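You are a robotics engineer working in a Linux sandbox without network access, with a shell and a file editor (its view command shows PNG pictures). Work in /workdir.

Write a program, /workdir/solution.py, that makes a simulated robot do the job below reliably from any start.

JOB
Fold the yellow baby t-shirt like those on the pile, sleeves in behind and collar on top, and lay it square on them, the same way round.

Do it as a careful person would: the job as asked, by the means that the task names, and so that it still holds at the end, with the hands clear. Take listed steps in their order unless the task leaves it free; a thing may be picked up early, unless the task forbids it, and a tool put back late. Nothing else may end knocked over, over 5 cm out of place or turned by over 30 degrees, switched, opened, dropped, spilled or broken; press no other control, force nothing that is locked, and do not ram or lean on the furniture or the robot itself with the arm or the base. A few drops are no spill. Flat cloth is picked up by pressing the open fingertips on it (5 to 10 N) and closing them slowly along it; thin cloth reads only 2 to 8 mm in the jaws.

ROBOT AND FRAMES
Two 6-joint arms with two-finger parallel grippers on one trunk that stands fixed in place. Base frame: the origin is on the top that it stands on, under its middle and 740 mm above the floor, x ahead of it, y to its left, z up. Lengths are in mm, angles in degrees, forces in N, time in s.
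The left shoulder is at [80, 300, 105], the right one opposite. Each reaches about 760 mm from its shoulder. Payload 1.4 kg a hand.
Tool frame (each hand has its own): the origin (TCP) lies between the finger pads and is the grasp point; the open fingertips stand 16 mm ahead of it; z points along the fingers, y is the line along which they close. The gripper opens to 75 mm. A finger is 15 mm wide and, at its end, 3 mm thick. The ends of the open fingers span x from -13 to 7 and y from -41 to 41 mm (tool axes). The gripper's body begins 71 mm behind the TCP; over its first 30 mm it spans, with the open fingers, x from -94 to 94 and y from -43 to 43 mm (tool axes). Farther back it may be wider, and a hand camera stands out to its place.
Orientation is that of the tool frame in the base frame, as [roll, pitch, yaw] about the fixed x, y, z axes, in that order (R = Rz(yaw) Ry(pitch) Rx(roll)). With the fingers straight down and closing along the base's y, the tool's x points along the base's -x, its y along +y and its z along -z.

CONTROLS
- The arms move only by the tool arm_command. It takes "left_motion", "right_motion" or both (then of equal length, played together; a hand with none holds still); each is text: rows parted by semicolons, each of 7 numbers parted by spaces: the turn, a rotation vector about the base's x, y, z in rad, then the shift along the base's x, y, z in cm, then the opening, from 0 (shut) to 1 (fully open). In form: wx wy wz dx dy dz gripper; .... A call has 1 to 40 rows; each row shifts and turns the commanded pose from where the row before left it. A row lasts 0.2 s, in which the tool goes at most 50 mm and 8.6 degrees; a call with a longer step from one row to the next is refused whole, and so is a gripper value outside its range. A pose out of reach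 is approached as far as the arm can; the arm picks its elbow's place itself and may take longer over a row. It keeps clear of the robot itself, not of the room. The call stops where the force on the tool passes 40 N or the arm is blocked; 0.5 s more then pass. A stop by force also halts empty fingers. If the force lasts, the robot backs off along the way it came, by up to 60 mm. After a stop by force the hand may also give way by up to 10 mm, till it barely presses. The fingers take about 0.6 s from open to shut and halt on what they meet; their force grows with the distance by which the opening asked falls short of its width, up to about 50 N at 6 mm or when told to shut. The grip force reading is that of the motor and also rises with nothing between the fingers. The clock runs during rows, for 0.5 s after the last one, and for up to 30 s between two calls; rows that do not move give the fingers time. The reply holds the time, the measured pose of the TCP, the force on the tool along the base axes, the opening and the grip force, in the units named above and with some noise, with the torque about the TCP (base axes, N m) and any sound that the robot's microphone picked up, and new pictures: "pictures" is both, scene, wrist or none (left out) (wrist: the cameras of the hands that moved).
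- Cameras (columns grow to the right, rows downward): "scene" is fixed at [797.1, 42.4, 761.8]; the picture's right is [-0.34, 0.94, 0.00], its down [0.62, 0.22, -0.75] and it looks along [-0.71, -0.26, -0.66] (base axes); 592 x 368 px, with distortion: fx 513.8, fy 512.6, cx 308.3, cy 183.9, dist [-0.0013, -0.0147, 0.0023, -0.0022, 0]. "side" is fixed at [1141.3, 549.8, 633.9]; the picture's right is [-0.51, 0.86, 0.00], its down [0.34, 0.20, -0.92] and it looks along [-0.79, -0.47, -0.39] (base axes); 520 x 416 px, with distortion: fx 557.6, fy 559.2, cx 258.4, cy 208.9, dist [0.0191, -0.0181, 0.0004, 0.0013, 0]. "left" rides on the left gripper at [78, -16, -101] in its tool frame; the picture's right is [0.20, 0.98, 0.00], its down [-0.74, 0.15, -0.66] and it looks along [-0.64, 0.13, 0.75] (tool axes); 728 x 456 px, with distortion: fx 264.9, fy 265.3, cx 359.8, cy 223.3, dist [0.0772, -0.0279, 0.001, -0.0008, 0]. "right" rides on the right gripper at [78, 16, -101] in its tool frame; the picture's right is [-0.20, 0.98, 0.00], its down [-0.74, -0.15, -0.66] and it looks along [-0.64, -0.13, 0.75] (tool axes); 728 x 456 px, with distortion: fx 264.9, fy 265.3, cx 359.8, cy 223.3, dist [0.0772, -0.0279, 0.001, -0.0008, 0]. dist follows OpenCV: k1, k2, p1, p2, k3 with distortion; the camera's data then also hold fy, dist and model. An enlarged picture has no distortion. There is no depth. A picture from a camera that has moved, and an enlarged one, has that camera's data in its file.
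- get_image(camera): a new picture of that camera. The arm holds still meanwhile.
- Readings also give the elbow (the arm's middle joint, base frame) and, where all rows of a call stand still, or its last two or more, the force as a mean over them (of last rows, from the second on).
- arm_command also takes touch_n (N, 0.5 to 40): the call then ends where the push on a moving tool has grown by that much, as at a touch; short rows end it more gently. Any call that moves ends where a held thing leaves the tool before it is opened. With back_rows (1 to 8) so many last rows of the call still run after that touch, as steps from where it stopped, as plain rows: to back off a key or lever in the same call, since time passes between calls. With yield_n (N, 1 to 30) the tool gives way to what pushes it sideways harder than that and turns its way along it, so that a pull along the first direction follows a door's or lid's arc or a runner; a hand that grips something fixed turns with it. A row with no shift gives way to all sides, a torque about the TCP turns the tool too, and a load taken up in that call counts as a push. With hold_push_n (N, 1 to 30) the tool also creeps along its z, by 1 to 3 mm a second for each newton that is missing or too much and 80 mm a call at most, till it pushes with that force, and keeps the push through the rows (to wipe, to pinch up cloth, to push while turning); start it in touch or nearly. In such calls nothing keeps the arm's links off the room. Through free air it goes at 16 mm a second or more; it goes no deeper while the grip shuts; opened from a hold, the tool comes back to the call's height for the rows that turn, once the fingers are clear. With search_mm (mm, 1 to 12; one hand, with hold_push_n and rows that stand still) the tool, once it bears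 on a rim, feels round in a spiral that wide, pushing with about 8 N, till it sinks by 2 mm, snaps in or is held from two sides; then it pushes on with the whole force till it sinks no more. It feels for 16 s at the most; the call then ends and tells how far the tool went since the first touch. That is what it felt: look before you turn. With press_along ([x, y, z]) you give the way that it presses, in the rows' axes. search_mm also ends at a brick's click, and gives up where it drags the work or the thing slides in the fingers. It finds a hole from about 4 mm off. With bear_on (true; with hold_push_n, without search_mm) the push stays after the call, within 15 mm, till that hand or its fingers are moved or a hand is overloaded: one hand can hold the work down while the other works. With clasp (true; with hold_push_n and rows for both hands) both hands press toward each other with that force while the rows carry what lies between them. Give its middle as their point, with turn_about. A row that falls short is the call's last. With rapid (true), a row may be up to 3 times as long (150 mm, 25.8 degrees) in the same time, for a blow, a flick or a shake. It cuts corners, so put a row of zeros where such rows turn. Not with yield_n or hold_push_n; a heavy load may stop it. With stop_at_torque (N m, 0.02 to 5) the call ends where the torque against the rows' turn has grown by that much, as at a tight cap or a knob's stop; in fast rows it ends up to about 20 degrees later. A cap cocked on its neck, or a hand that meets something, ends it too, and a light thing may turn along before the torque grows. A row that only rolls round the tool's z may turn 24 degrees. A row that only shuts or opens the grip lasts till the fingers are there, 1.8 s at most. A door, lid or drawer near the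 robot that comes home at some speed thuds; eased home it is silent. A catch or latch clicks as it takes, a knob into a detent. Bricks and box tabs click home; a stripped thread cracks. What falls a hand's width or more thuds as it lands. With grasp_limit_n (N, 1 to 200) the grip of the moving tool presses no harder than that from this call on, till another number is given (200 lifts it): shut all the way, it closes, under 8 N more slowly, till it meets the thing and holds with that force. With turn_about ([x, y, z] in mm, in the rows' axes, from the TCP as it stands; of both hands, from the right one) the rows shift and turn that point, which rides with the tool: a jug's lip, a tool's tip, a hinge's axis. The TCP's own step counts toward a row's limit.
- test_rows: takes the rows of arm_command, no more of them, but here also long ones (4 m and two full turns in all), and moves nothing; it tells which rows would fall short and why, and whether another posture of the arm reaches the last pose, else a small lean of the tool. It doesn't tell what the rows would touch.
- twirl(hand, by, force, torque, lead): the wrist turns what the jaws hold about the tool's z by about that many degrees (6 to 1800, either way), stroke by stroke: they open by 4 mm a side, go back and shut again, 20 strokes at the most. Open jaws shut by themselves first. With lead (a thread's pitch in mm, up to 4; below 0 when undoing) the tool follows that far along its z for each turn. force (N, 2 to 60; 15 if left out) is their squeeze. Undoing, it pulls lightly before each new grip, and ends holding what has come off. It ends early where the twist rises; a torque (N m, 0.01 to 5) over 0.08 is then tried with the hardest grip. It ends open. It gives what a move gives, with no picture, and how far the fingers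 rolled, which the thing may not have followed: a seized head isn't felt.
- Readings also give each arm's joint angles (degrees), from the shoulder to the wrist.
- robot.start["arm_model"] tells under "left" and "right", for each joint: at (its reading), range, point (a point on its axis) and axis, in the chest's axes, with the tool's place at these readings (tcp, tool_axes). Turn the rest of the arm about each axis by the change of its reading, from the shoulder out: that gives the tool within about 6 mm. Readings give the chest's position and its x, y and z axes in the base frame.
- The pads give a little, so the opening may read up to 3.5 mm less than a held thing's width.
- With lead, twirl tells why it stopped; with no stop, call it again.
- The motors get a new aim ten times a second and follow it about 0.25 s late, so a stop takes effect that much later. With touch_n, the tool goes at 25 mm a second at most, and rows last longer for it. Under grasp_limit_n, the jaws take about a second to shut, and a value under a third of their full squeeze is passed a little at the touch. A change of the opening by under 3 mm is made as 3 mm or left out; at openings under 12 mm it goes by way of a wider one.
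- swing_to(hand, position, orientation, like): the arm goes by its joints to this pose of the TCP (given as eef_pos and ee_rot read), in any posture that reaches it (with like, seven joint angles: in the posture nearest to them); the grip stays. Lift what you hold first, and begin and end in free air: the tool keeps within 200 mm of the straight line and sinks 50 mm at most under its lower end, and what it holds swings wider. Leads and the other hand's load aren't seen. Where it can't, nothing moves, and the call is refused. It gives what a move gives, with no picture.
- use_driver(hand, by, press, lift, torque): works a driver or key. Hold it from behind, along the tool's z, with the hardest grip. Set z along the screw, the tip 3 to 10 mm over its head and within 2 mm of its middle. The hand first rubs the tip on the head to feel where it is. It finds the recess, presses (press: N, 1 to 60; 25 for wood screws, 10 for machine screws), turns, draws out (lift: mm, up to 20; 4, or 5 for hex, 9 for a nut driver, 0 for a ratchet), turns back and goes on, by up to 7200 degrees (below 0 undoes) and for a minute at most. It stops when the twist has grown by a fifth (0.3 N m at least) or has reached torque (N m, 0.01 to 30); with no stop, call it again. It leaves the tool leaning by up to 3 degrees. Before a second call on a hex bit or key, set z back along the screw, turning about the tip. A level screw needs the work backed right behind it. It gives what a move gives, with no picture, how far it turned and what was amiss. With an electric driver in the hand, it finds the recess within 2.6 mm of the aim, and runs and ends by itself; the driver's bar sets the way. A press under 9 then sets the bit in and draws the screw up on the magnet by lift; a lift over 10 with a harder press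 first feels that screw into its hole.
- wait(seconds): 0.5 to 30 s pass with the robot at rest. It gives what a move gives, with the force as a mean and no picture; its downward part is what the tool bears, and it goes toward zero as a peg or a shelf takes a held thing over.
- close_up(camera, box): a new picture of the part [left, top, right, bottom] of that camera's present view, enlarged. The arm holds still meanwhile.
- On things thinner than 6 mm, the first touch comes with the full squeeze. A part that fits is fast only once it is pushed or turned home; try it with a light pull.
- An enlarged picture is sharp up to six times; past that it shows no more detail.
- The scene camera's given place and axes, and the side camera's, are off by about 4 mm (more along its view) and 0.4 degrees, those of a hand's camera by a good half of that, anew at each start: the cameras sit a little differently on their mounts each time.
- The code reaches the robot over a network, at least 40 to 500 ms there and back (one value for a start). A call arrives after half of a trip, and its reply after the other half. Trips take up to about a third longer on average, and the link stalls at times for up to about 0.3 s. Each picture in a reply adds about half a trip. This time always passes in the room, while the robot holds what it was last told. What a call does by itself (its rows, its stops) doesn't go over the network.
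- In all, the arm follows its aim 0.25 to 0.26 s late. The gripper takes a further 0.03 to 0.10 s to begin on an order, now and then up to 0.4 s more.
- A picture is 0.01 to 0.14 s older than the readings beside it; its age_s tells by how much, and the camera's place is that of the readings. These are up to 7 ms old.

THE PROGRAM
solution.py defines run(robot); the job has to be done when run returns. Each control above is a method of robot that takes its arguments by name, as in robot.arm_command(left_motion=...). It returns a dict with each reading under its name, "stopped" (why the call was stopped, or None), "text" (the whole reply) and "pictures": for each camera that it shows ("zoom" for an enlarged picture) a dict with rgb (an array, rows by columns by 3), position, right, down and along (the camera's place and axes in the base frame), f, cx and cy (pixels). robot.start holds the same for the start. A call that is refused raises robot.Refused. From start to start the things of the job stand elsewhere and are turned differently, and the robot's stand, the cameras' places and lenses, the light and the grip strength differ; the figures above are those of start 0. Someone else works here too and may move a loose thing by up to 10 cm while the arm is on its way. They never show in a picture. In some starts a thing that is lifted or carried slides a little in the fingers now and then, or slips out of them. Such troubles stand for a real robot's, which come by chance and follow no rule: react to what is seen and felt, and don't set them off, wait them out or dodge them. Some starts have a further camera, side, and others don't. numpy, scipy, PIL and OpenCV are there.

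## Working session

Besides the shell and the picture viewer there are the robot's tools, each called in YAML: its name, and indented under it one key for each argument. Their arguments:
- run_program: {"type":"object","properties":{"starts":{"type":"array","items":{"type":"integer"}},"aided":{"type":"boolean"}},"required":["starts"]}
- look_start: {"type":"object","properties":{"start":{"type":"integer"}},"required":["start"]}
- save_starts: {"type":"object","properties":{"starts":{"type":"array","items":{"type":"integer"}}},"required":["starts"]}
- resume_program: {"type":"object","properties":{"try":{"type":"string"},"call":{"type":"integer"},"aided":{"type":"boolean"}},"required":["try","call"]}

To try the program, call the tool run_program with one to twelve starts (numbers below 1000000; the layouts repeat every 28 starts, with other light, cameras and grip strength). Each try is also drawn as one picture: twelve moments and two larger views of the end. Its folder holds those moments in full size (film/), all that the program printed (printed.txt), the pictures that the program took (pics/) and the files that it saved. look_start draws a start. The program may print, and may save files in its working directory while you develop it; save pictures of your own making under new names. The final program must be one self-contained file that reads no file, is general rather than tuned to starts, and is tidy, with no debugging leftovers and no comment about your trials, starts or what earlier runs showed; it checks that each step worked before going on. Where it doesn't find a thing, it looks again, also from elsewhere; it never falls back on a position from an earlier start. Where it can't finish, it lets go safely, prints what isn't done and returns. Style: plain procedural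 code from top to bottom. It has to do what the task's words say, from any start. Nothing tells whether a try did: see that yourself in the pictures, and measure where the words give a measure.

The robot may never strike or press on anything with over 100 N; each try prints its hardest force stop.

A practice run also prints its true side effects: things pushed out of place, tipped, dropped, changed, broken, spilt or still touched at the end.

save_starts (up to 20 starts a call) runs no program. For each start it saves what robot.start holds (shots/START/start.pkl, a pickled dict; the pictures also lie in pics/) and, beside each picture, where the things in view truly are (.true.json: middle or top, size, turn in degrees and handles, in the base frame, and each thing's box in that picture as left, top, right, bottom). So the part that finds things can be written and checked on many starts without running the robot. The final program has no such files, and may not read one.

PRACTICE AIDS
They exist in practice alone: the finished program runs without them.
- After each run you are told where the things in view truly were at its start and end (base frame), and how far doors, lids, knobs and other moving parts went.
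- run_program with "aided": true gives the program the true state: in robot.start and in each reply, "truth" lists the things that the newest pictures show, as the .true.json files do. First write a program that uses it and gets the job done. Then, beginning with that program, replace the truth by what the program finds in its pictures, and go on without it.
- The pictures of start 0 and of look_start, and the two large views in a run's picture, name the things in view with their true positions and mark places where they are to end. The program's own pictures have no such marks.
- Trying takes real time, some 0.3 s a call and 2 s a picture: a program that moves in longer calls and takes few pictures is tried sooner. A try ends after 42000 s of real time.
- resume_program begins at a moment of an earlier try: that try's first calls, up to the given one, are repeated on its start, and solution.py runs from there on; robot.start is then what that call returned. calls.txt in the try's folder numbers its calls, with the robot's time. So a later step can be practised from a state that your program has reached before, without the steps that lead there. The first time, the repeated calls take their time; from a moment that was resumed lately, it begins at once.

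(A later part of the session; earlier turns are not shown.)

View /workdir/view/a.png

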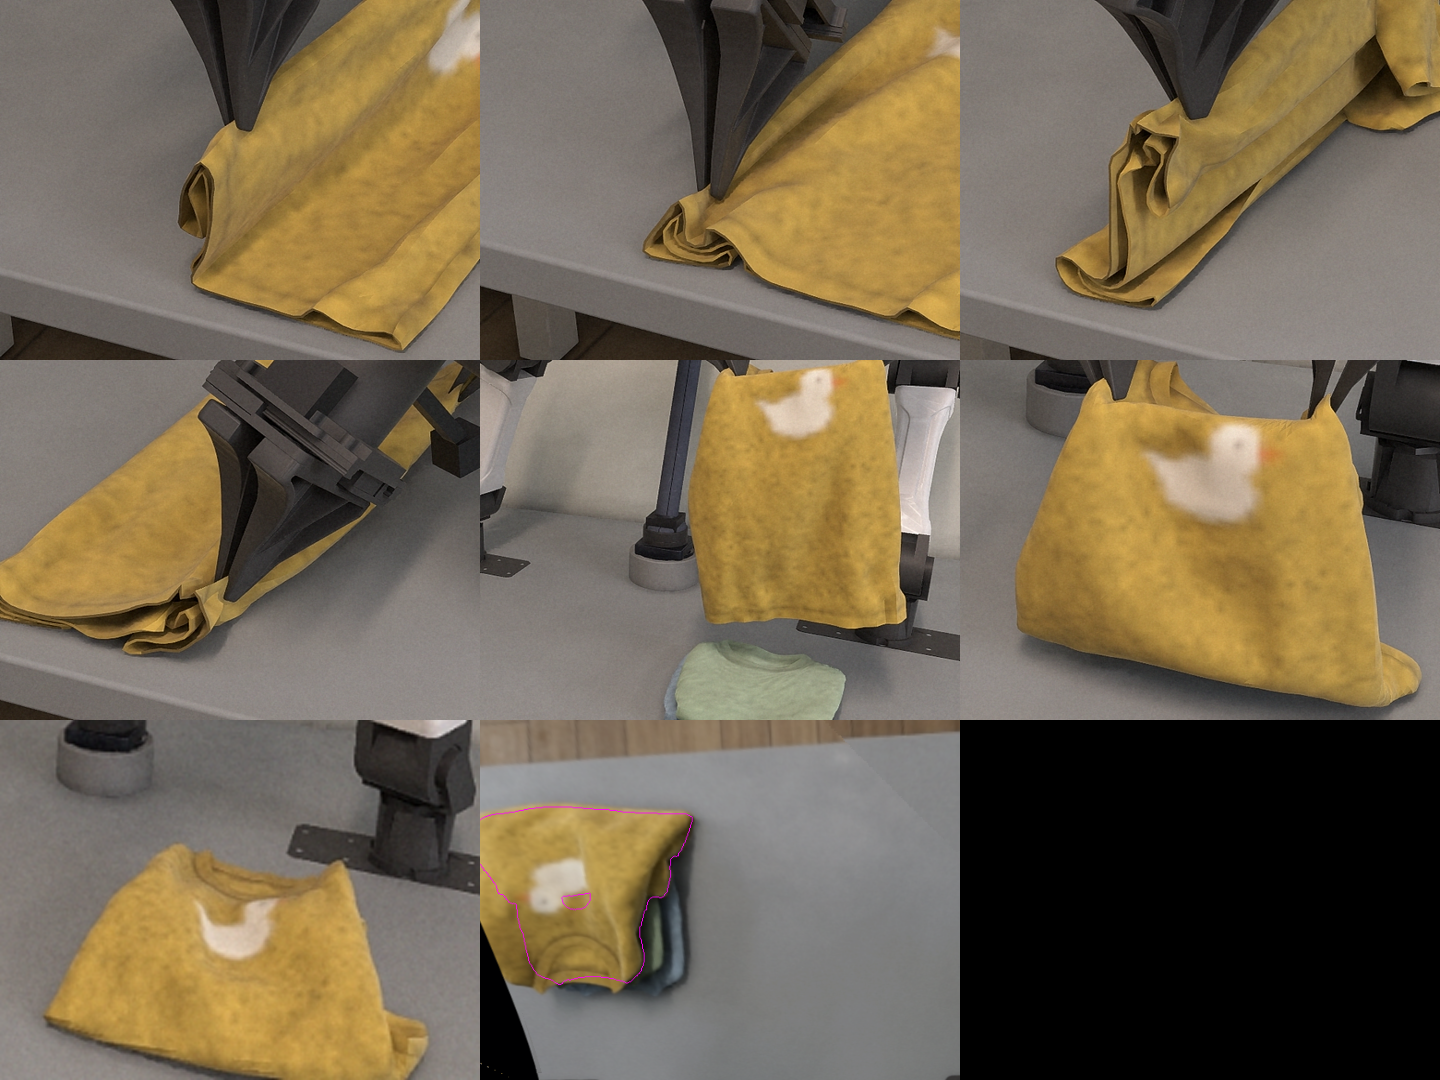

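```bash
cd /workdir; ls; wc -l src/*.py tools/*; ls runs 2>/dev/null | tail -5
```

```text
__pycache__
build.sh
old
pics
runs
shots
solution.py
src
start0
tools
view
  175 src/act.py
   51 src/dbg.py
   11 src/e18.py
    8 src/e19.py
   17 src/e20.py
   29 src/ex.py
  105 src/fit.py
   47 src/fold.py
  167 src/kin.py
  135 src/mot.py
    1 src/off6.py
  100 src/top.py
  129 src/vis.py
   16 tools/L.py
   10 tools/b.py
   14 tools/cal.py
   27 tools/cam.py
    0 tools/errors.json
   50 tools/fitcol.py
    8 tools/grip.py
    2 tools/last.sh
    2 tools/lg.sh
   17 tools/m0.py
   10 tools/m1.py
   43 tools/manh.py
   73 tools/mock.py
   17 tools/mont.py
    0 tools/piles.json
   12 tools/sv.py
    2 tools/var.py
 1278 total
039_start6
040_start6
041_start6
042_start6
043_start6
```

```bash
cd /workdir; cat src/kin.py src/mot.py
```

```text
"""Folds the yellow baby t-shirt and lays it on the pile."""
import itertools

import cv2
import numpy as np
from scipy import ndimage
from scipy.optimize import least_squares, minimize
from scipy.spatial import cKDTree
from scipy.spatial.transform import Rotation

HANDS = ("left", "right")
SIDE = {"left": 1.0, "right": -1.0}
OTHER = {"left": "right", "right": "left"}
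UP = np.array([0.0, 0.0, 1.0])
state = {}


class Failed(Exception):
    """The job cannot be finished."""


# ---------------------------------------------------------------- geometry

def rot(axis, degrees):
    angle = np.radians(degrees)
    i = "xyz".index(axis)
    j, k = (i + 1) % 3, (i + 2) % 3
    matrix = np.zeros(np.shape(angle) + (3, 3))
    matrix[..., i, i] = 1.0
    matrix[..., j, j] = matrix[..., k, k] = np.cos(angle)
    matrix[..., k, j], matrix[..., j, k] = np.sin(angle), -np.sin(angle)
    return matrix


def length(v):
    return np.linalg.norm(v, axis=-1)


def unit(v):
    return np.asarray(v, float) / np.maximum(length(v), 1e-9)[..., None]


def heading(v):
    return np.degrees(np.arctan2(np.asarray(v)[..., 1], np.asarray(v)[..., 0]))


def toward(degrees):
    return np.stack([np.cos(np.radians(degrees)), np.sin(np.radians(degrees))], -1)


def wrap(degrees):
    return (degrees + 180.0) % 360.0 - 180.0


def at(xy, z):
    return np.array([xy[0], xy[1], z], float)


def turn_between(a, b):
    return Rotation.from_matrix(b @ a.T).as_rotvec()


def frame_at(origin, degrees):
    """A level frame: its origin, and its two axes as rows."""
    return np.asarray(origin, float), toward(np.array([degrees, degrees + 90.0]))


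def out_of(frame, points):
    return frame[0] + np.asarray(points, float) @ frame[1]


def into(frame, points):
    return (np.asarray(points, float) - frame[0]) @ frame[1].T


# ---------------------------------------------------------------- the arms

UPPER_ARM, FOREARM, WRIST, HAND = 264.0, 252.2, 73.3, np.array([42.5, 0.0, 167.2])
JOINT_LOW = np.array([-145.0, -85.0, 8.0, -72.0, -85.0, -115.0])
JOINT_HIGH = np.array([145.0, 115.0, 158.0, 99.5, 85.0, 115.0])
FINGERTIPS = np.array([-3.0, 0.0, 16.0])  # the middle between them, in the tool's frame
HAND_BALLS = np.array([(-14, 0, -11, 14), (-52, 38, -70, 12), (-52, -38, -70, 12), (-88, 42, -100, 14), (-90, -36, -78, 14),
                       (-80, 0, -88, 18), (-4, 34, -62, 12), (-4, -34, -62, 12), (88, -20, -112, 19), (35, -12, -112, 12),
                       (-45, 0, -95, 40), (-45, 0, -150, 37), (-47, 0, -195, 37)], float)
MAST = np.linspace([0.0, 0.0, 20.0], [0.0, 0.0, 740.0], 19), np.r_[68.0, 52.0, np.full(17, 27.0)]
# How an arm and its camera differ from what the readings tell, and the usual sizes of these errors.
JOINT_OFFSETS, FOOT_SHIFT, CAMERA_TURN, CAMERA_SHIFT = slice(0, 6), slice(6, 9), slice(9, 12), slice(12, 15)
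USUAL_ERRORS = np.array([0.5, 1.0, 1.0, 4.0, 2.0, 4.0, 15.0, 5.0, 5.0, 0.3, 0.3, 0.3, 3.0, 3.0, 3.0])


def arm_base(hand):
    return np.array([60.0, 300.0 * SIDE[hand], 105.0]) + state["errors"][hand][FOOT_SHIFT]


def bearing(hand, point):
    return heading(np.asarray(point)[..., :2] - arm_base(hand)[:2])


def tool_axes(yaw, tilt=(0.0, 0.0)):
    """Fingers down and turned by yaw, then tilted toward the level vector tilt by its length in degrees."""
    way = heading(tilt)
    return rot("z", way) @ rot("y", -length(tilt)) @ rot("z", yaw - way) @ np.diag([-1.0, 1.0, -1.0])


def joints_for(hand, p, axes):
    """Joint angles (between the links) of poses, and their margins to the limits in degrees."""
    c = p - axes @ HAND - arm_base(hand)
    azimuth = heading(c)
    local = rot("z", -azimuth) @ axes
    sideways = np.degrees(np.arcsin(np.clip(local[..., 1, 2], -1, 1)))
    pitch = np.degrees(np.arctan2(local[..., 0, 2], local[..., 2, 2])) % 360.0
    roll = heading((rot("x", sideways) @ rot("y", -pitch) @ local)[..., 0])
    r = length(c[..., :2]) - 20.0 - WRIST * np.sin(np.radians(pitch))
    z = c[..., 2] - WRIST * np.cos(np.radians(pitch))
    span = np.hypot(r, z)
    bend = np.arccos(np.clip((span ** 2 - UPPER_ARM ** 2 - FOREARM ** 2) / (2 * UPPER_ARM * FOREARM), -1, 1))
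    shoulder = np.degrees(np.arctan2(r, z) - np.arctan2(FOREARM * np.sin(bend), UPPER_ARM + FOREARM * np.cos(bend)))
    bend = np.degrees(bend)
    q = np.stack([azimuth, shoulder, bend, pitch - shoulder - bend, sideways, roll], -1)
    read = q - state["errors"][hand][JOINT_OFFSETS]
    spare = (UPPER_ARM + FOREARM - span[..., None]) / 2.0 - 4.0
    return q, np.concatenate([np.minimum(read - JOINT_LOW, JOINT_HIGH - read), spare], -1)


def arm_points(hand, q):
    """Shoulder, elbow, wrist, hand's root and TCP, and the tool's axes, at these joint angles."""
    plane, pitches = rot("z", q[..., 0]), np.cumsum(q[..., 1:4], -1)
    points = [arm_base(hand) + plane[..., 0] * 20.0]
    for i, link in enumerate((UPPER_ARM, FOREARM, WRIST)):
        points.append(points[-1] + link * (plane @ rot("y", pitches[..., i]))[..., 2])
    axes = plane @ rot("y", pitches[..., 2]) @ rot("x", -q[..., 4]) @ rot("z", q[..., 5])
    return np.stack(points + [points[-1] + axes @ HAND], -2), axes


def arm_balls(hand, q):
    """Centres and radii of balls that cover an arm: 8 up to the elbow, 8 from there to the wrist, then the hand's."""
    points, axes = arm_points(hand, q)
    foot = np.broadcast_to(arm_base(hand) - 90.0 * UP, points[..., 0, :].shape)
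    chain = [foot, points[..., 0, :], points[..., 1, :], points[..., 2, :]]
    links = [np.linspace(a, b, count, endpoint=False, axis=-2) for a, b, count in zip(chain, chain[1:], (2, 6, 6))]
    own = points[..., 4:, :] + (HAND_BALLS[:, :3] * [1.0, SIDE[hand], 1.0]) @ np.swapaxes(axes, -1, -2)
    motor = points[..., 3, :] - 66.0 * (rot("z", q[..., 0]) @ rot("y", q[..., 1:4].sum(-1)))[..., 0]
    radii = np.r_[45.0, 48.0, 60.0, np.full(11, 44.0), 52.0, 42.0, HAND_BALLS[:, 3]]
    return np.concatenate(links + [points[..., 2:3, :], motor[..., None, :], own], -2), radii


def gaps(a, b):
    """How far each ball of a is from the nearest one of b."""
    squares = (a[0] ** 2).sum(-1)[..., None] + (b[0] ** 2).sum(-1)[..., None, :] - 2.0 * a[0] @ np.swapaxes(b[0], -1, -2)
    return (np.sqrt(np.abs(squares)) - b[1]).min(-1) - a[1]


def room_for(hand, p, axes):
    """How freely the arm holds these poses (its joints' margins and its gaps to itself, mast and table), and its balls."""
    q, margins = joints_for(hand, p, axes)
    centres, radii = arm_balls(hand, q)
    own = gaps((centres[..., 16:, :], radii[16:]), (centres[..., :7, :], radii[:7])).min(-1)
    mast = gaps((centres[..., 8:, :], radii[8:]), MAST).min(-1)
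    table = (centres[..., 17:, 2] - radii[17:]).min(-1)
    return np.concatenate([margins, np.stack([own - 10.0, mast, table], -1) / 2.0 - 5.0], -1), (centres, radii)


def tcp_for(tips, axes, opening=0.0):
    """The TCP that puts the fingertips' middle over these points, and the lowest tip at their height."""
    p = tips - axes @ FINGERTIPS
    p[..., 2] += 10.0 * np.abs(axes[..., 2, 0]) + (opening / 2.0 + 2.0) * np.abs(axes[..., 2, 1])
    return p


# ---------------------------------------------------------------- moving

PARKED = {"left": np.array([25.0, -20.0, 75.0, 85.0, 0.0, -40.0]),
          "right": np.array([-25.0, -20.0, 75.0, 85.0, 0.0, 40.0])}
JAW = 75.0
APART = 14.0  # the least gap between the two arms


def offset(hand, p, axes, sign):
    """The pose to which the joints' offsets (sign 1) or their reverse (sign -1) take this one."""
    q = joints_for(hand, p, axes)[0]
    points, turns = arm_points(hand, np.array([q, q + sign * state["errors"][hand][JOINT_OFFSETS]]))
    return p + points[1, -1] - points[0, -1], turns[1] @ turns[0].T @ axes


def as_read(hand, p, axes):
    p, axes = offset(hand, p, axes, -1)
    return p - state["errors"][hand][FOOT_SHIFT], axes


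def reading(hand, reply=None):
    reply = reply or state["last"]
    return (np.array(reply[hand + "_eef_pos"], float),
            Rotation.from_euler("xyz", reply[hand + "_ee_rot"], degrees=True).as_matrix())


def pose(hand, reply=None):
    p, axes = reading(hand, reply)
    return offset(hand, p + state["errors"][hand][FOOT_SHIFT], axes, 1)


def lag(hand):
    """From where the hand has come to rest to where it is commanded."""
    return state["aim"][hand][0] - reading(hand)[0]


def joints(hand):
    return joints_for(hand, *pose(hand))[0]


def width(hand):
    return state["last"][hand + "_width"]


def begin(robot):
    state.clear()
    state.update(robot=robot, last=robot.start, errors={hand: 0.0 * USUAL_ERRORS for hand in HANDS})
    state["aim"] = {hand: reading(hand) for hand in HANDS}
    state["opening"] = {hand: JAW if width(hand) > 20 else 0.0 for hand in HANDS}


def send(rows, **options):
    """Plays each hand's rows of (turn, shift, opening); tells whether all of them ran."""
    text = {hand + "_motion": "; ".join(" ".join("%.4f" % v for v in [*turn, *(shift / 10.0), opening / JAW])
                                        for turn, shift, opening in steps) for hand, steps in rows.items()}
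    reply = state["last"] = state["robot"].arm_command(**text, **options)
    whole = not reply["stopped"] and "out of reach" not in reply["text"]
    for hand, steps in rows.items():
        p, axes = state["aim"][hand]
        for turn, shift, opening in steps:
            p, axes = p + shift, Rotation.from_rotvec(turn).as_matrix() @ axes
        if "hold_push_n" in options:
            p = at(p, reading(hand)[0][2] - 5.0)
        state["aim"][hand] = (p, axes) if whole else reading(hand)
        state["opening"][hand] = opening if whole or width(hand) > 12.0 else 0.0
    log(rows, options, reply)
    return whole


def move(paths, speed=48.0, rest=0, pictures="none", **options):
    """Takes each hand through its (position, axes, opening); both reach their n-th one together."""
    turn_step = 0.0029 * max(speed, 50.0)
    now = dict(state["aim"])
    rows = {hand: [] for hand in paths}
    for goals in zip(*paths.values()):
        legs = {}
        for hand, (p, axes, opening) in zip(paths, goals):
            p, axes = as_read(hand, p, axes)
            legs[hand] = turn_between(now[hand][1], axes), p - now[hand][0], opening
            now[hand] = p, axes
        count = max(max(length(turn) / turn_step, length(shift) / speed) for turn, shift, _ in legs.values())
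        count = max(1, int(np.ceil(count)))
        for hand, (turn, shift, opening) in legs.items():
            rows[hand] += [(turn / count, shift / count, opening)] * count
    for steps in rows.values():
        steps += [(np.zeros(3), np.zeros(3), steps[-1][2])] * rest
    total = len(next(iter(rows.values())))
    if speed > 50.0:
        options["rapid"] = True
    return all(send({hand: steps[first:first + 40] for hand, steps in rows.items()},
                    pictures=pictures if first + 40 >= total else "none", **options) for first in range(0, total, 40))


def sweep(stations):
    """The joint angles of both arms in small steps through these stations."""
    steps = {hand: [] for hand in HANDS}
    for start, end in zip(stations, stations[1:]):
        longest = 0.0
        for hand in HANDS:
            points, axes = arm_points(hand, np.linspace(start[hand], end[hand], 9))
            turns = Rotation.from_matrix(axes[1:] @ np.swapaxes(axes[:-1], 1, 2)).magnitude()
            longest = max(longest, 8 * length(np.diff(points[:, -1], axis=0)).max() / 85.0, 8 * turns.max() / 0.24)
        for hand in HANDS:
            steps[hand] += list(np.linspace(start[hand], end[hand], int(longest) + 2)[1:])
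    return {hand: np.array(q) for hand, q in steps.items()}


def swing_path(goals):
    """A way for both arms to these joint angles (a hand with none stays) that keeps them clear of each other."""
    start = {hand: joints(hand) for hand in HANDS}
    end = {**start, **goals}
    detours = [[], *([{**start, hand: end[hand]}] for hand in HANDS), *([{**start, hand: PARKED[hand]},
               {**end, hand: PARKED[hand]}] for hand in HANDS), [PARKED]]
    found = []
    for detour in detours:
        steps = sweep([start, *detour, end])
        apart = gaps(*(arm_balls(hand, steps[hand]) for hand in HANDS)).min(-1)
        found.append((min(apart.min() - min(apart[-1], APART + 6.0), 0.0), -len(apart), steps))
    steps = max(found, key=lambda way: way[:2])[2]
    return {hand: [(points[-1], axes) for points, axes in zip(*arm_points(hand, steps[hand]))] for hand in HANDS}


def swing(goals, opening=0.0, **options):
    """Moves the arms through free air to these joint angles, and sets the opening at the end."""
    for attempt in range(3):
        paths = {hand: [(*step, opening if i >= len(path) - 3 else state["opening"][hand]) for i, step in enumerate(path)]
                 for hand, path in swing_path(goals).items()}
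        if move(paths, speed=100.0, **options):
            return
        for hand in HANDS:
            p, axes = pose(hand)
            move({hand: [(p + 30.0 * (UP + at(toward(bearing(hand, p) + 60.0 * SIDE[hand]), 0.0)), axes, JAW / 2)]})
    raise Failed("the arms do not get to where they are sent")
```

```bash
cd /workdir; cat src/vis.py src/top.py src/fit.py
```

```text
# ---------------------------------------------------------------- cameras

def camera_from(picture, hand=None, reply=None):
    """A picture with its camera's data; a hand's camera is put where the calibrated arm holds it."""
    left, _, right = np.linalg.svd(np.array([picture["right"], picture["down"], picture["along"]], float))
    f = float(picture["f"])
    camera = dict(rgb=picture["rgb"], position=np.array(picture["position"], float), axes=left @ right, hand=hand,
                  lens=np.array([[f, 0, picture["cx"]], [0, picture.get("fy", f), picture["cy"]], [0, 0, 1.0]]),
                  dist=np.array(picture.get("dist", np.zeros(5)), float))
    if hand:
        p, axes = reading(hand, reply)
        true_p, true_axes = pose(hand, reply)
        errors = state["errors"][hand]
        turn = true_axes @ Rotation.from_rotvec(errors[CAMERA_TURN], degrees=True).as_matrix() @ axes.T
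        camera.update(position=true_p + true_axes @ (axes.T @ (camera["position"] - p) + errors[CAMERA_SHIFT]),
                      axes=camera["axes"] @ turn.T, tool=(true_p, true_axes), opening=(reply or state["last"])[hand + "_width"])
    return camera


def look(name):
    return camera_from(state["robot"].get_image(camera=name)["pictures"][name], name if name in HANDS else None)


def project(camera, points):
    local = (np.asarray(points, float) - camera["position"]) @ camera["axes"].T
    depth = np.maximum(local[..., 2], 1e-3)
    x, y = local[..., 0] / depth, local[..., 1] / depth
    k1, k2, p1, p2 = camera["dist"][:4]
    r2 = x * x + y * y
    scale = 1 + k1 * r2 + k2 * r2 * r2
    lens = camera["lens"]
    u = lens[0, 0] * (x * scale + 2 * p1 * x * y + p2 * (r2 + 2 * x * x)) + lens[0, 2]
    v = lens[1, 1] * (y * scale + p1 * (r2 + 2 * y * y) + 2 * p2 * x * y) + lens[1, 2]
    return np.where(((depth > 1) & (r2 < 3.0))[..., None], np.stack([u, v], -1), -1e4)


def rays(camera, pixels):
    flat = cv2.undistortPointsIter(np.asarray(pixels, float).reshape(-1, 1, 2), camera["lens"], camera["dist"],
                                   None, None, (cv2.TERM_CRITERIA_COUNT, 30, 0)).reshape(-1, 2)
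    ways = np.c_[flat, np.ones(len(flat))] @ camera["axes"]
    return ways / np.linalg.norm(ways, axis=1, keepdims=True)


def own_hand_mask(camera):
    """The pixels in which a hand's camera sees its own gripper."""
    mask = np.zeros(camera["rgb"].shape[:2], np.uint8)
    if camera["hand"]:
        p, axes = camera["tool"]
        half = camera["opening"] / 2.0
        parts = [[(x, y, -62.0) for x in (-90.0, 4.0) for y in (-56.0 - half / 3, 56.0 + half / 3)]
                 + [(x, y, -90.0) for x in (-20.0, 2.0) for y in (-50.0, 50.0)]]
        for side in (-1.0, 1.0):
            parts.append([(x, side * (half + y), z) for x, y, z in
                          ((9, -1, 18), (9, 4, 18), (-14, -1, 18), (-14, 4, 18), (10, -1, -55), (10, 32, -55),
                           (-60, -1, -70), (-60, 32, -70), (10, 9, -8))])
        for part in parts:
            pixels = project(camera, p + np.array(part) @ axes.T)
            cv2.fillConvexPoly(mask, cv2.convexHull(pixels[pixels[:, 0] > -5e3].astype(np.int32)), 1)
    return mask > 0


def cameras_in(reply):
    return [camera_from(picture, name if name in HANDS else None, reply) for name, picture in reply["pictures"].items()]


def views_from(goals):
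    """The hands' pictures at these joint angles. At rest in free air the readings also refine the commanded poses."""
    swing(goals, rest=2, pictures="wrist")
    for hand, (p, axes) in state["aim"].items():
        state["aim"][hand] = p - lag(hand) / 2, Rotation.from_rotvec(turn_between(axes, reading(hand)[1]) / 2).as_matrix() @ axes
    return cameras_in(state["last"])


def disc(radius):
    return cv2.getStructuringElement(cv2.MORPH_ELLIPSE, (2 * radius + 1, 2 * radius + 1))


# ---------------------------------------------------------------- calibration on the holes in the arms' base plates

HOLES = np.array([[(60.0 + x, middle + y, 2.0) for x in (-20, 20) for y in (-20, 20)] for middle in (-370, -230, 230, 370)])
PLATE_VIEWS = np.array([(20, -14, 105, 84, -31, -63), (10, 13, 78, 91, -41, -76), (11, -20, 115, 83, 34, 73),
                        (-35, 2, 96, 87, -40, 19), (-41, -9, 89, 81, -4, 25), (-60, -30, 102, 61, -23, 35),
                        (-69, -33, 117, 44, 4, 43), (-55, -12, 108, 84, 38, 75), (-70, -24, 97, 90, 2, 95),
                        (-65, -19, 39, 92, 7, 65)], float)


def holes_in(camera, square):
    """The pixels of a square of four bright holes, or None."""
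    corner = square.mean(0) - [85.0, 85.0, 0.0]
    pixels = project(camera, corner + np.stack(np.indices((171, 171, 1)), -1)[:, :, 0]).astype(np.float32)
    light = np.log(camera["rgb"].mean(2, dtype=np.float32) + 5.0)
    light = cv2.GaussianBlur(cv2.remap(light, pixels, None, cv2.INTER_LINEAR, borderValue=9.0), (0, 0), 1.2)
    contrast = light - cv2.dilate(light, disc(7) - np.pad(disc(6), 1))
    dots = []
    for i, j in np.argwhere(((contrast > 0.06) & (light == cv2.dilate(light, disc(4))))[4:-4, 4:-4]):
        dot = np.maximum(light[i:i + 9, j:j + 9] - (light - 0.6 * contrast)[i + 4, j + 4], 0.0)
        dots.append(corner + at(np.add(ndimage.center_of_mass(dot), (i, j)), 0.0))
    dots = np.array(dots)
    for dot in dots:
        found = dots[length((square - square[0] + dot)[:, None] - dots).argmin(1)]
        if length(found - found.mean(0) - square + square.mean(0)).max() < 5.0:
            return project(camera, found)
    return None


def calibrate():
    """Finds each arm's errors; tells whether they explain the pictures."""
    replies = []
    for q in PLATE_VIEWS:
        views_from({hand: q * [SIDE[hand], 1, 1, 1, SIDE[hand], SIDE[hand]] for hand in HANDS})
        replies.append(state["last"])

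    def misses(shares, hand, seen):
        state["errors"][hand] = shares * USUAL_ERRORS
        return np.concatenate([(project(camera_from(reply["pictures"][hand], hand, reply), square) - pixels).ravel() / 0.7
                               for reply, square, pixels in seen] + [shares])

    good = True
    for hand in HANDS:
        for tolerance in (4.0, 1.5):
            seen = [(reply, square, holes_in(camera_from(reply["pictures"][hand], hand, reply), square))
                    for reply in replies for square in HOLES]
            seen = [sight for sight in seen if sight[2] is not None]
            fit = least_squares(misses, state["errors"][hand] / USUAL_ERRORS, args=(hand, seen), loss="soft_l1", f_scale=tolerance)
            left = misses(fit.x, hand, seen)
        say("calibrated", hand, len(seen), np.median(np.abs(left)), np.abs(left).max(), state["errors"][hand].round(2).tolist())
        good &= len(seen) >= 4 and np.median(np.abs(left)) < 1.5
    return good

# ---------------------------------------------------------------- the table seen from above

CORNER = np.array([-60.0, -740.0])  # cell (0, 0) of the top view; a cell is 1 mm, rows run along x
CELLS = (700, 1200)
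SURVEY = {"left": np.array([-27.0, 7.0, 33.0, 88.0, -30.0, -105.0]),
          "right": np.array([-6.0, -9.0, 63.0, 88.0, 52.0, 88.0])}


def cell(xy):
    return tuple(np.clip(np.round(np.asarray(xy)[..., :2] - CORNER).astype(int), 0, np.array(CELLS) - 1).T)


def points_of(mask):
    return np.argwhere(mask) + CORNER


def grown(mask, radius):
    change = cv2.dilate if radius > 0 else cv2.erode
    return change(mask.astype(np.uint8), disc(abs(radius))) > 0


def largest(mask):
    labels, count = ndimage.label(mask)
    return labels == 1 + np.argmax(np.bincount(labels.ravel())[1:]) if count else mask


def robot_mask(camera):
    """The pixels in which the arms or the mast may hide the table."""
    mask = own_hand_mask(camera).astype(np.uint8)
    groups = [(np.linspace([0, 0, 20], [0, 0, 800], 40), np.r_[48, 45, 42, 35, np.full(36, 26.0)])]
    for hand in HANDS:
        centres, radii = arm_balls(hand, joints(hand))
        count = 14 if hand == camera["hand"] else None
        groups.append((centres[:count], np.clip(radii[:count], 26.0, 44.0)))
    around = np.array([toward(a) for a in range(0, 360, 30)])
    for centres, radii in groups:
        for centre, radius in zip(centres, radii):
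            way = unit(centre - camera["position"])
            across = unit(np.cross(way, [0.3, 0.5, 0.8]))
            rim = project(camera, centre + radius * around @ np.array([across, np.cross(way, across)]))
            if (rim[:, 0] > -5e3).all():
                cv2.fillConvexPoly(mask, rim.astype(np.int32), 1)
    return mask > 0


def top_view(camera, height=6.0):
    """The picture drawn onto a level plane, its colours as multiples of the table's grey, and what is seen of it."""
    if "hidden" not in camera:
        camera["hidden"] = robot_mask(camera)
    grid = np.stack([*np.meshgrid(CORNER[0] + np.arange(0, CELLS[0], 4) + 1.5, CORNER[1] + np.arange(0, CELLS[1], 4) + 1.5,
                                  indexing="ij"), np.full((CELLS[0] // 4, CELLS[1] // 4), height)], -1)
    pixels = cv2.resize(project(camera, grid).astype(np.float32), CELLS[::-1])
    rgb = cv2.remap(camera["rgb"], pixels, None, cv2.INTER_LINEAR).astype(np.float32) + 1.0
    clear = np.pad(~camera["hidden"][3:-3, 3:-3], 3).astype(np.uint8)
    seen = cv2.remap(clear, pixels, None, cv2.INTER_NEAREST) > 0
    if "grey" not in camera:
        (x0, y0), (x1, y1) = cell([100, -600]), cell([400, 350])
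        sample = rgb[x0:x1:4, y0:y1:4][seen[x0:x1:4, y0:y1:4]]
        if len(sample) < 50:
            return rgb, seen & False
        warmth = np.log(sample[:, 1] / sample[:, 2])
        camera["grey"] = np.median(sample[warmth < np.percentile(warmth, 15) + 0.08], axis=0)
    return rgb / camera["grey"], seen


def is_yellow(rgb):
    return (rgb[..., 1] > 1.52 * rgb[..., 2]) & (rgb[..., 0] > 1.05 * rgb[..., 1]) & (rgb[..., 0] > 0.12)


def cloth_in(camera, height):
    """The shirt's cells in a camera's top view, with its print, and the cells that the camera sees."""
    rgb, seen = top_view(camera, height)
    return ndimage.binary_fill_holes(grown(grown(is_yellow(rgb) & seen, 3), -3)) & seen, seen


def best_shift(mask, found, weight, toll):
    """The shift of mask that makes it most like found where weight is set, and the share that still differs."""
    search = 24
    (x0, y0), (x1, y1) = np.argwhere(weight).min(0), np.argwhere(weight).max(0) + 1
    around = np.pad(mask, search)[x0:x1 + 2 * search, y0:y1 + 2 * search].astype(np.float32)
    found, weight = found[x0:x1, y0:y1].astype(np.float32), weight[x0:x1, y0:y1].astype(np.float32)
    differ = cv2.matchTemplate(around, weight * (1 - 2 * found), cv2.TM_CCORR) + (weight * found).sum()
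    shifts = search - np.stack(np.indices(differ.shape), -1)
    best = np.unravel_index(np.argmin(differ + toll * length(shifts)), differ.shape)
    return shifts[best].astype(float), differ[best] / weight.sum()


def shirt_mask(cameras, height=8.0):
    """Where the shirt is in all cameras that see the place."""
    some, every = np.zeros(CELLS, bool), np.ones(CELLS, bool)
    for camera in cameras:
        cloth, seen = cloth_in(camera, height)
        some |= cloth
        every &= cloth | ~seen
    return largest(grown(grown(some & every, -2), 2))


def survey():
    return views_from(SURVEY)


# ---------------------------------------------------------------- the shirt's shape

# A flat t-shirt as (u, v): u runs from the hem to the collar, v from the middle to the side.
HALF_SHIRT = [(0.0, 122.0), (195.0, 119.0), (195.0, 162.0), (250.0, 190.0), (295.0, 103.0), (325.0, 43.0), (315.0, 15.0)]
SHIRT = np.array(HALF_SHIRT + [(u, -v) for u, v in HALF_SHIRT[::-1]])
OUTLINE = np.concatenate([np.linspace(a, b, int(length(b - a) / 3), endpoint=False)
                          for a, b in zip(SHIRT, np.roll(SHIRT, -1, 0))])
MIDDLE = np.array([165.0, 0.0])
CHEST = np.array([205.0, 0.0])
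LOOP = 10.0  # the cloth that goes into the bend of a fold


def beyond(lie, points):
    """How far points of the flat shirt are beyond the crease of a lie: (x, y, turn, crease's direction and distance)."""
    return (points - MIDDLE) @ toward(lie[3]) - lie[4]


def placed(lie, points):
    """Where points of the flat shirt are on the table."""
    over = beyond(lie, points)
    back = np.maximum(over, 0.0) + np.maximum(over - LOOP, 0.0)
    return out_of(frame_at(lie[:2], lie[2]), points - MIDDLE - back[..., None] * toward(lie[3]))


def layers(lie, corner=CORNER, cells=CELLS, step=1.0):
    """The cells covered by the part before the crease, and those covered by the part beyond it."""
    outline, over = (placed(lie, OUTLINE) - corner)[:, ::-1] / step, beyond(lie, OUTLINE) > 0
    parts = np.zeros((2, *cells), np.uint8)
    for part, points in zip(parts, (outline[~over], outline[over])):
        if len(points):
            cv2.fillPoly(part, [np.round(8 * points).astype(np.int32)], 1, shift=3)
    return parts > 0


def rings(mask):
    """The middle of a coarse mask, and the spectra of circles about it."""
    middle = np.argwhere(mask).mean(0)
    polar = cv2.warpPolar(np.pad(mask, 60).astype(np.float32), (60, 90), middle[::-1] + 60, 60, cv2.INTER_LINEAR)
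    return middle, np.fft.rfft(polar * np.sqrt(np.arange(60) * np.pi / 45), axis=0)


def fitted_lies(mask):
    """Ways for the shirt to lie with one crease that give this outline, each after its misfit, the best first."""
    corner = np.round(points_of(mask).mean(0)) - 300.0
    x, y = (corner - CORNER + 300).astype(int)
    seen = np.pad(mask, 300)[x:x + 600:2, y:y + 600:2]
    middle, spectra = rings(seen[::2, ::2])
    guesses = []
    for crease in itertools.product(np.arange(0.0, 360.0, 12.0), np.arange(0.0, 215.0, 14.0)):
        shape = layers(np.r_[0.0, 0.0, 0.0, crease], -300.0, (150, 150), 4.0).any(0)
        centre, own = rings(shape)
        shared = np.fft.irfft((spectra * own.conj()).sum(1))
        turn = -4.0 * shared.argmax()
        origin = out_of(frame_at(corner + 4 * middle, turn), 300.0 - 4 * centre)
        guesses.append((shape.sum() - 2 * shared.max(), np.r_[origin, turn, crease]))

    def misfit(lie):
        return (layers(lie, corner, seen.shape, 2.0).any(0) ^ seen).sum() / seen.sum()

    tried, fits = [], []
    for _, lie in sorted(guesses, key=lambda guess: guess[0]):
        if len(tried) < 10 and all(length(placed(lie, SHIRT) - placed(other, SHIRT)).max() > 70.0 for other in tried):
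            tried.append(lie)
            simplex = lie + np.vstack([np.zeros(5), np.diag([8.0, 8.0, 4.0, 6.0, 10.0])])
            fit = minimize(misfit, lie, method="Nelder-Mead", options=dict(initial_simplex=simplex, xatol=0.5, fatol=1e-3))
            fits.append((fit.fun, fit.x))
    return sorted(fits, key=lambda fit: fit[0])


def refitted(frame, mask, points):
    """The frame near this one that lays these points of the flat shirt's outline on the mask's, and their misses."""
    depth = ndimage.gaussian_filter(ndimage.distance_transform_edt(~mask) - ndimage.distance_transform_edt(mask), 1.5)

    def misses(x):
        return ndimage.map_coordinates(depth, (out_of(frame_at(x[:2], x[2]), points) - CORNER).T, order=1, mode="nearest")

    x = np.r_[frame[0], heading(frame[1][0])]
    for scale in (12.0, 4.0):
        x = least_squares(misses, x, loss="cauchy", f_scale=scale).x
    return frame_at(x[:2], x[2]), misses(x)


def arc(radius, facing, span):
    """A filter that averages over an arc about its middle."""
    kernel = np.zeros((121, 121), np.float32)
    np.add.at(kernel, tuple(np.round(60 + radius * toward(facing + np.linspace(-span, span, 200))).astype(int).T), 1 / 200)
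    return kernel


def collar_in(cameras, mask, height, facings):
    """The frame in the middle of a front neckline within the mask, pointing away from the chest, and how clear it is."""
    (x0, y0), (x1, y1) = cell(points_of(mask).min(0) - 20.0), cell(points_of(mask).max(0) + 20.0)
    found = []
    for camera in cameras:
        rgb, seen = top_view(camera, height)
        light = cv2.GaussianBlur(np.log(rgb[x0:x1, y0:y1, :2].sum(2)), (0, 0), 1.0)
        lines = np.clip(cv2.morphologyEx(light, cv2.MORPH_BLACKHAT, disc(5)) / 0.12, 0.0, 1.0) * (grown(mask, -2) & seen)[x0:x1, y0:y1]
        thick = cv2.GaussianBlur(cv2.dilate(lines, disc(1)), (0, 0), 1.0)
        for facing in facings:
            seam = arc(50.5, facing + 180.0, 80.0) + 0.4 * arc(38.5, facing + 180.0, 80.0) - arc(60.0, facing + 180.0, 80.0)
            score = cv2.filter2D(thick, -1, seam, borderType=cv2.BORDER_CONSTANT)
            found.append((frame_at(CORNER + (x0, y0) + np.unravel_index(score.argmax(), score.shape), facing), score.max()))
    return max(found, key=lambda collar: collar[1])
```

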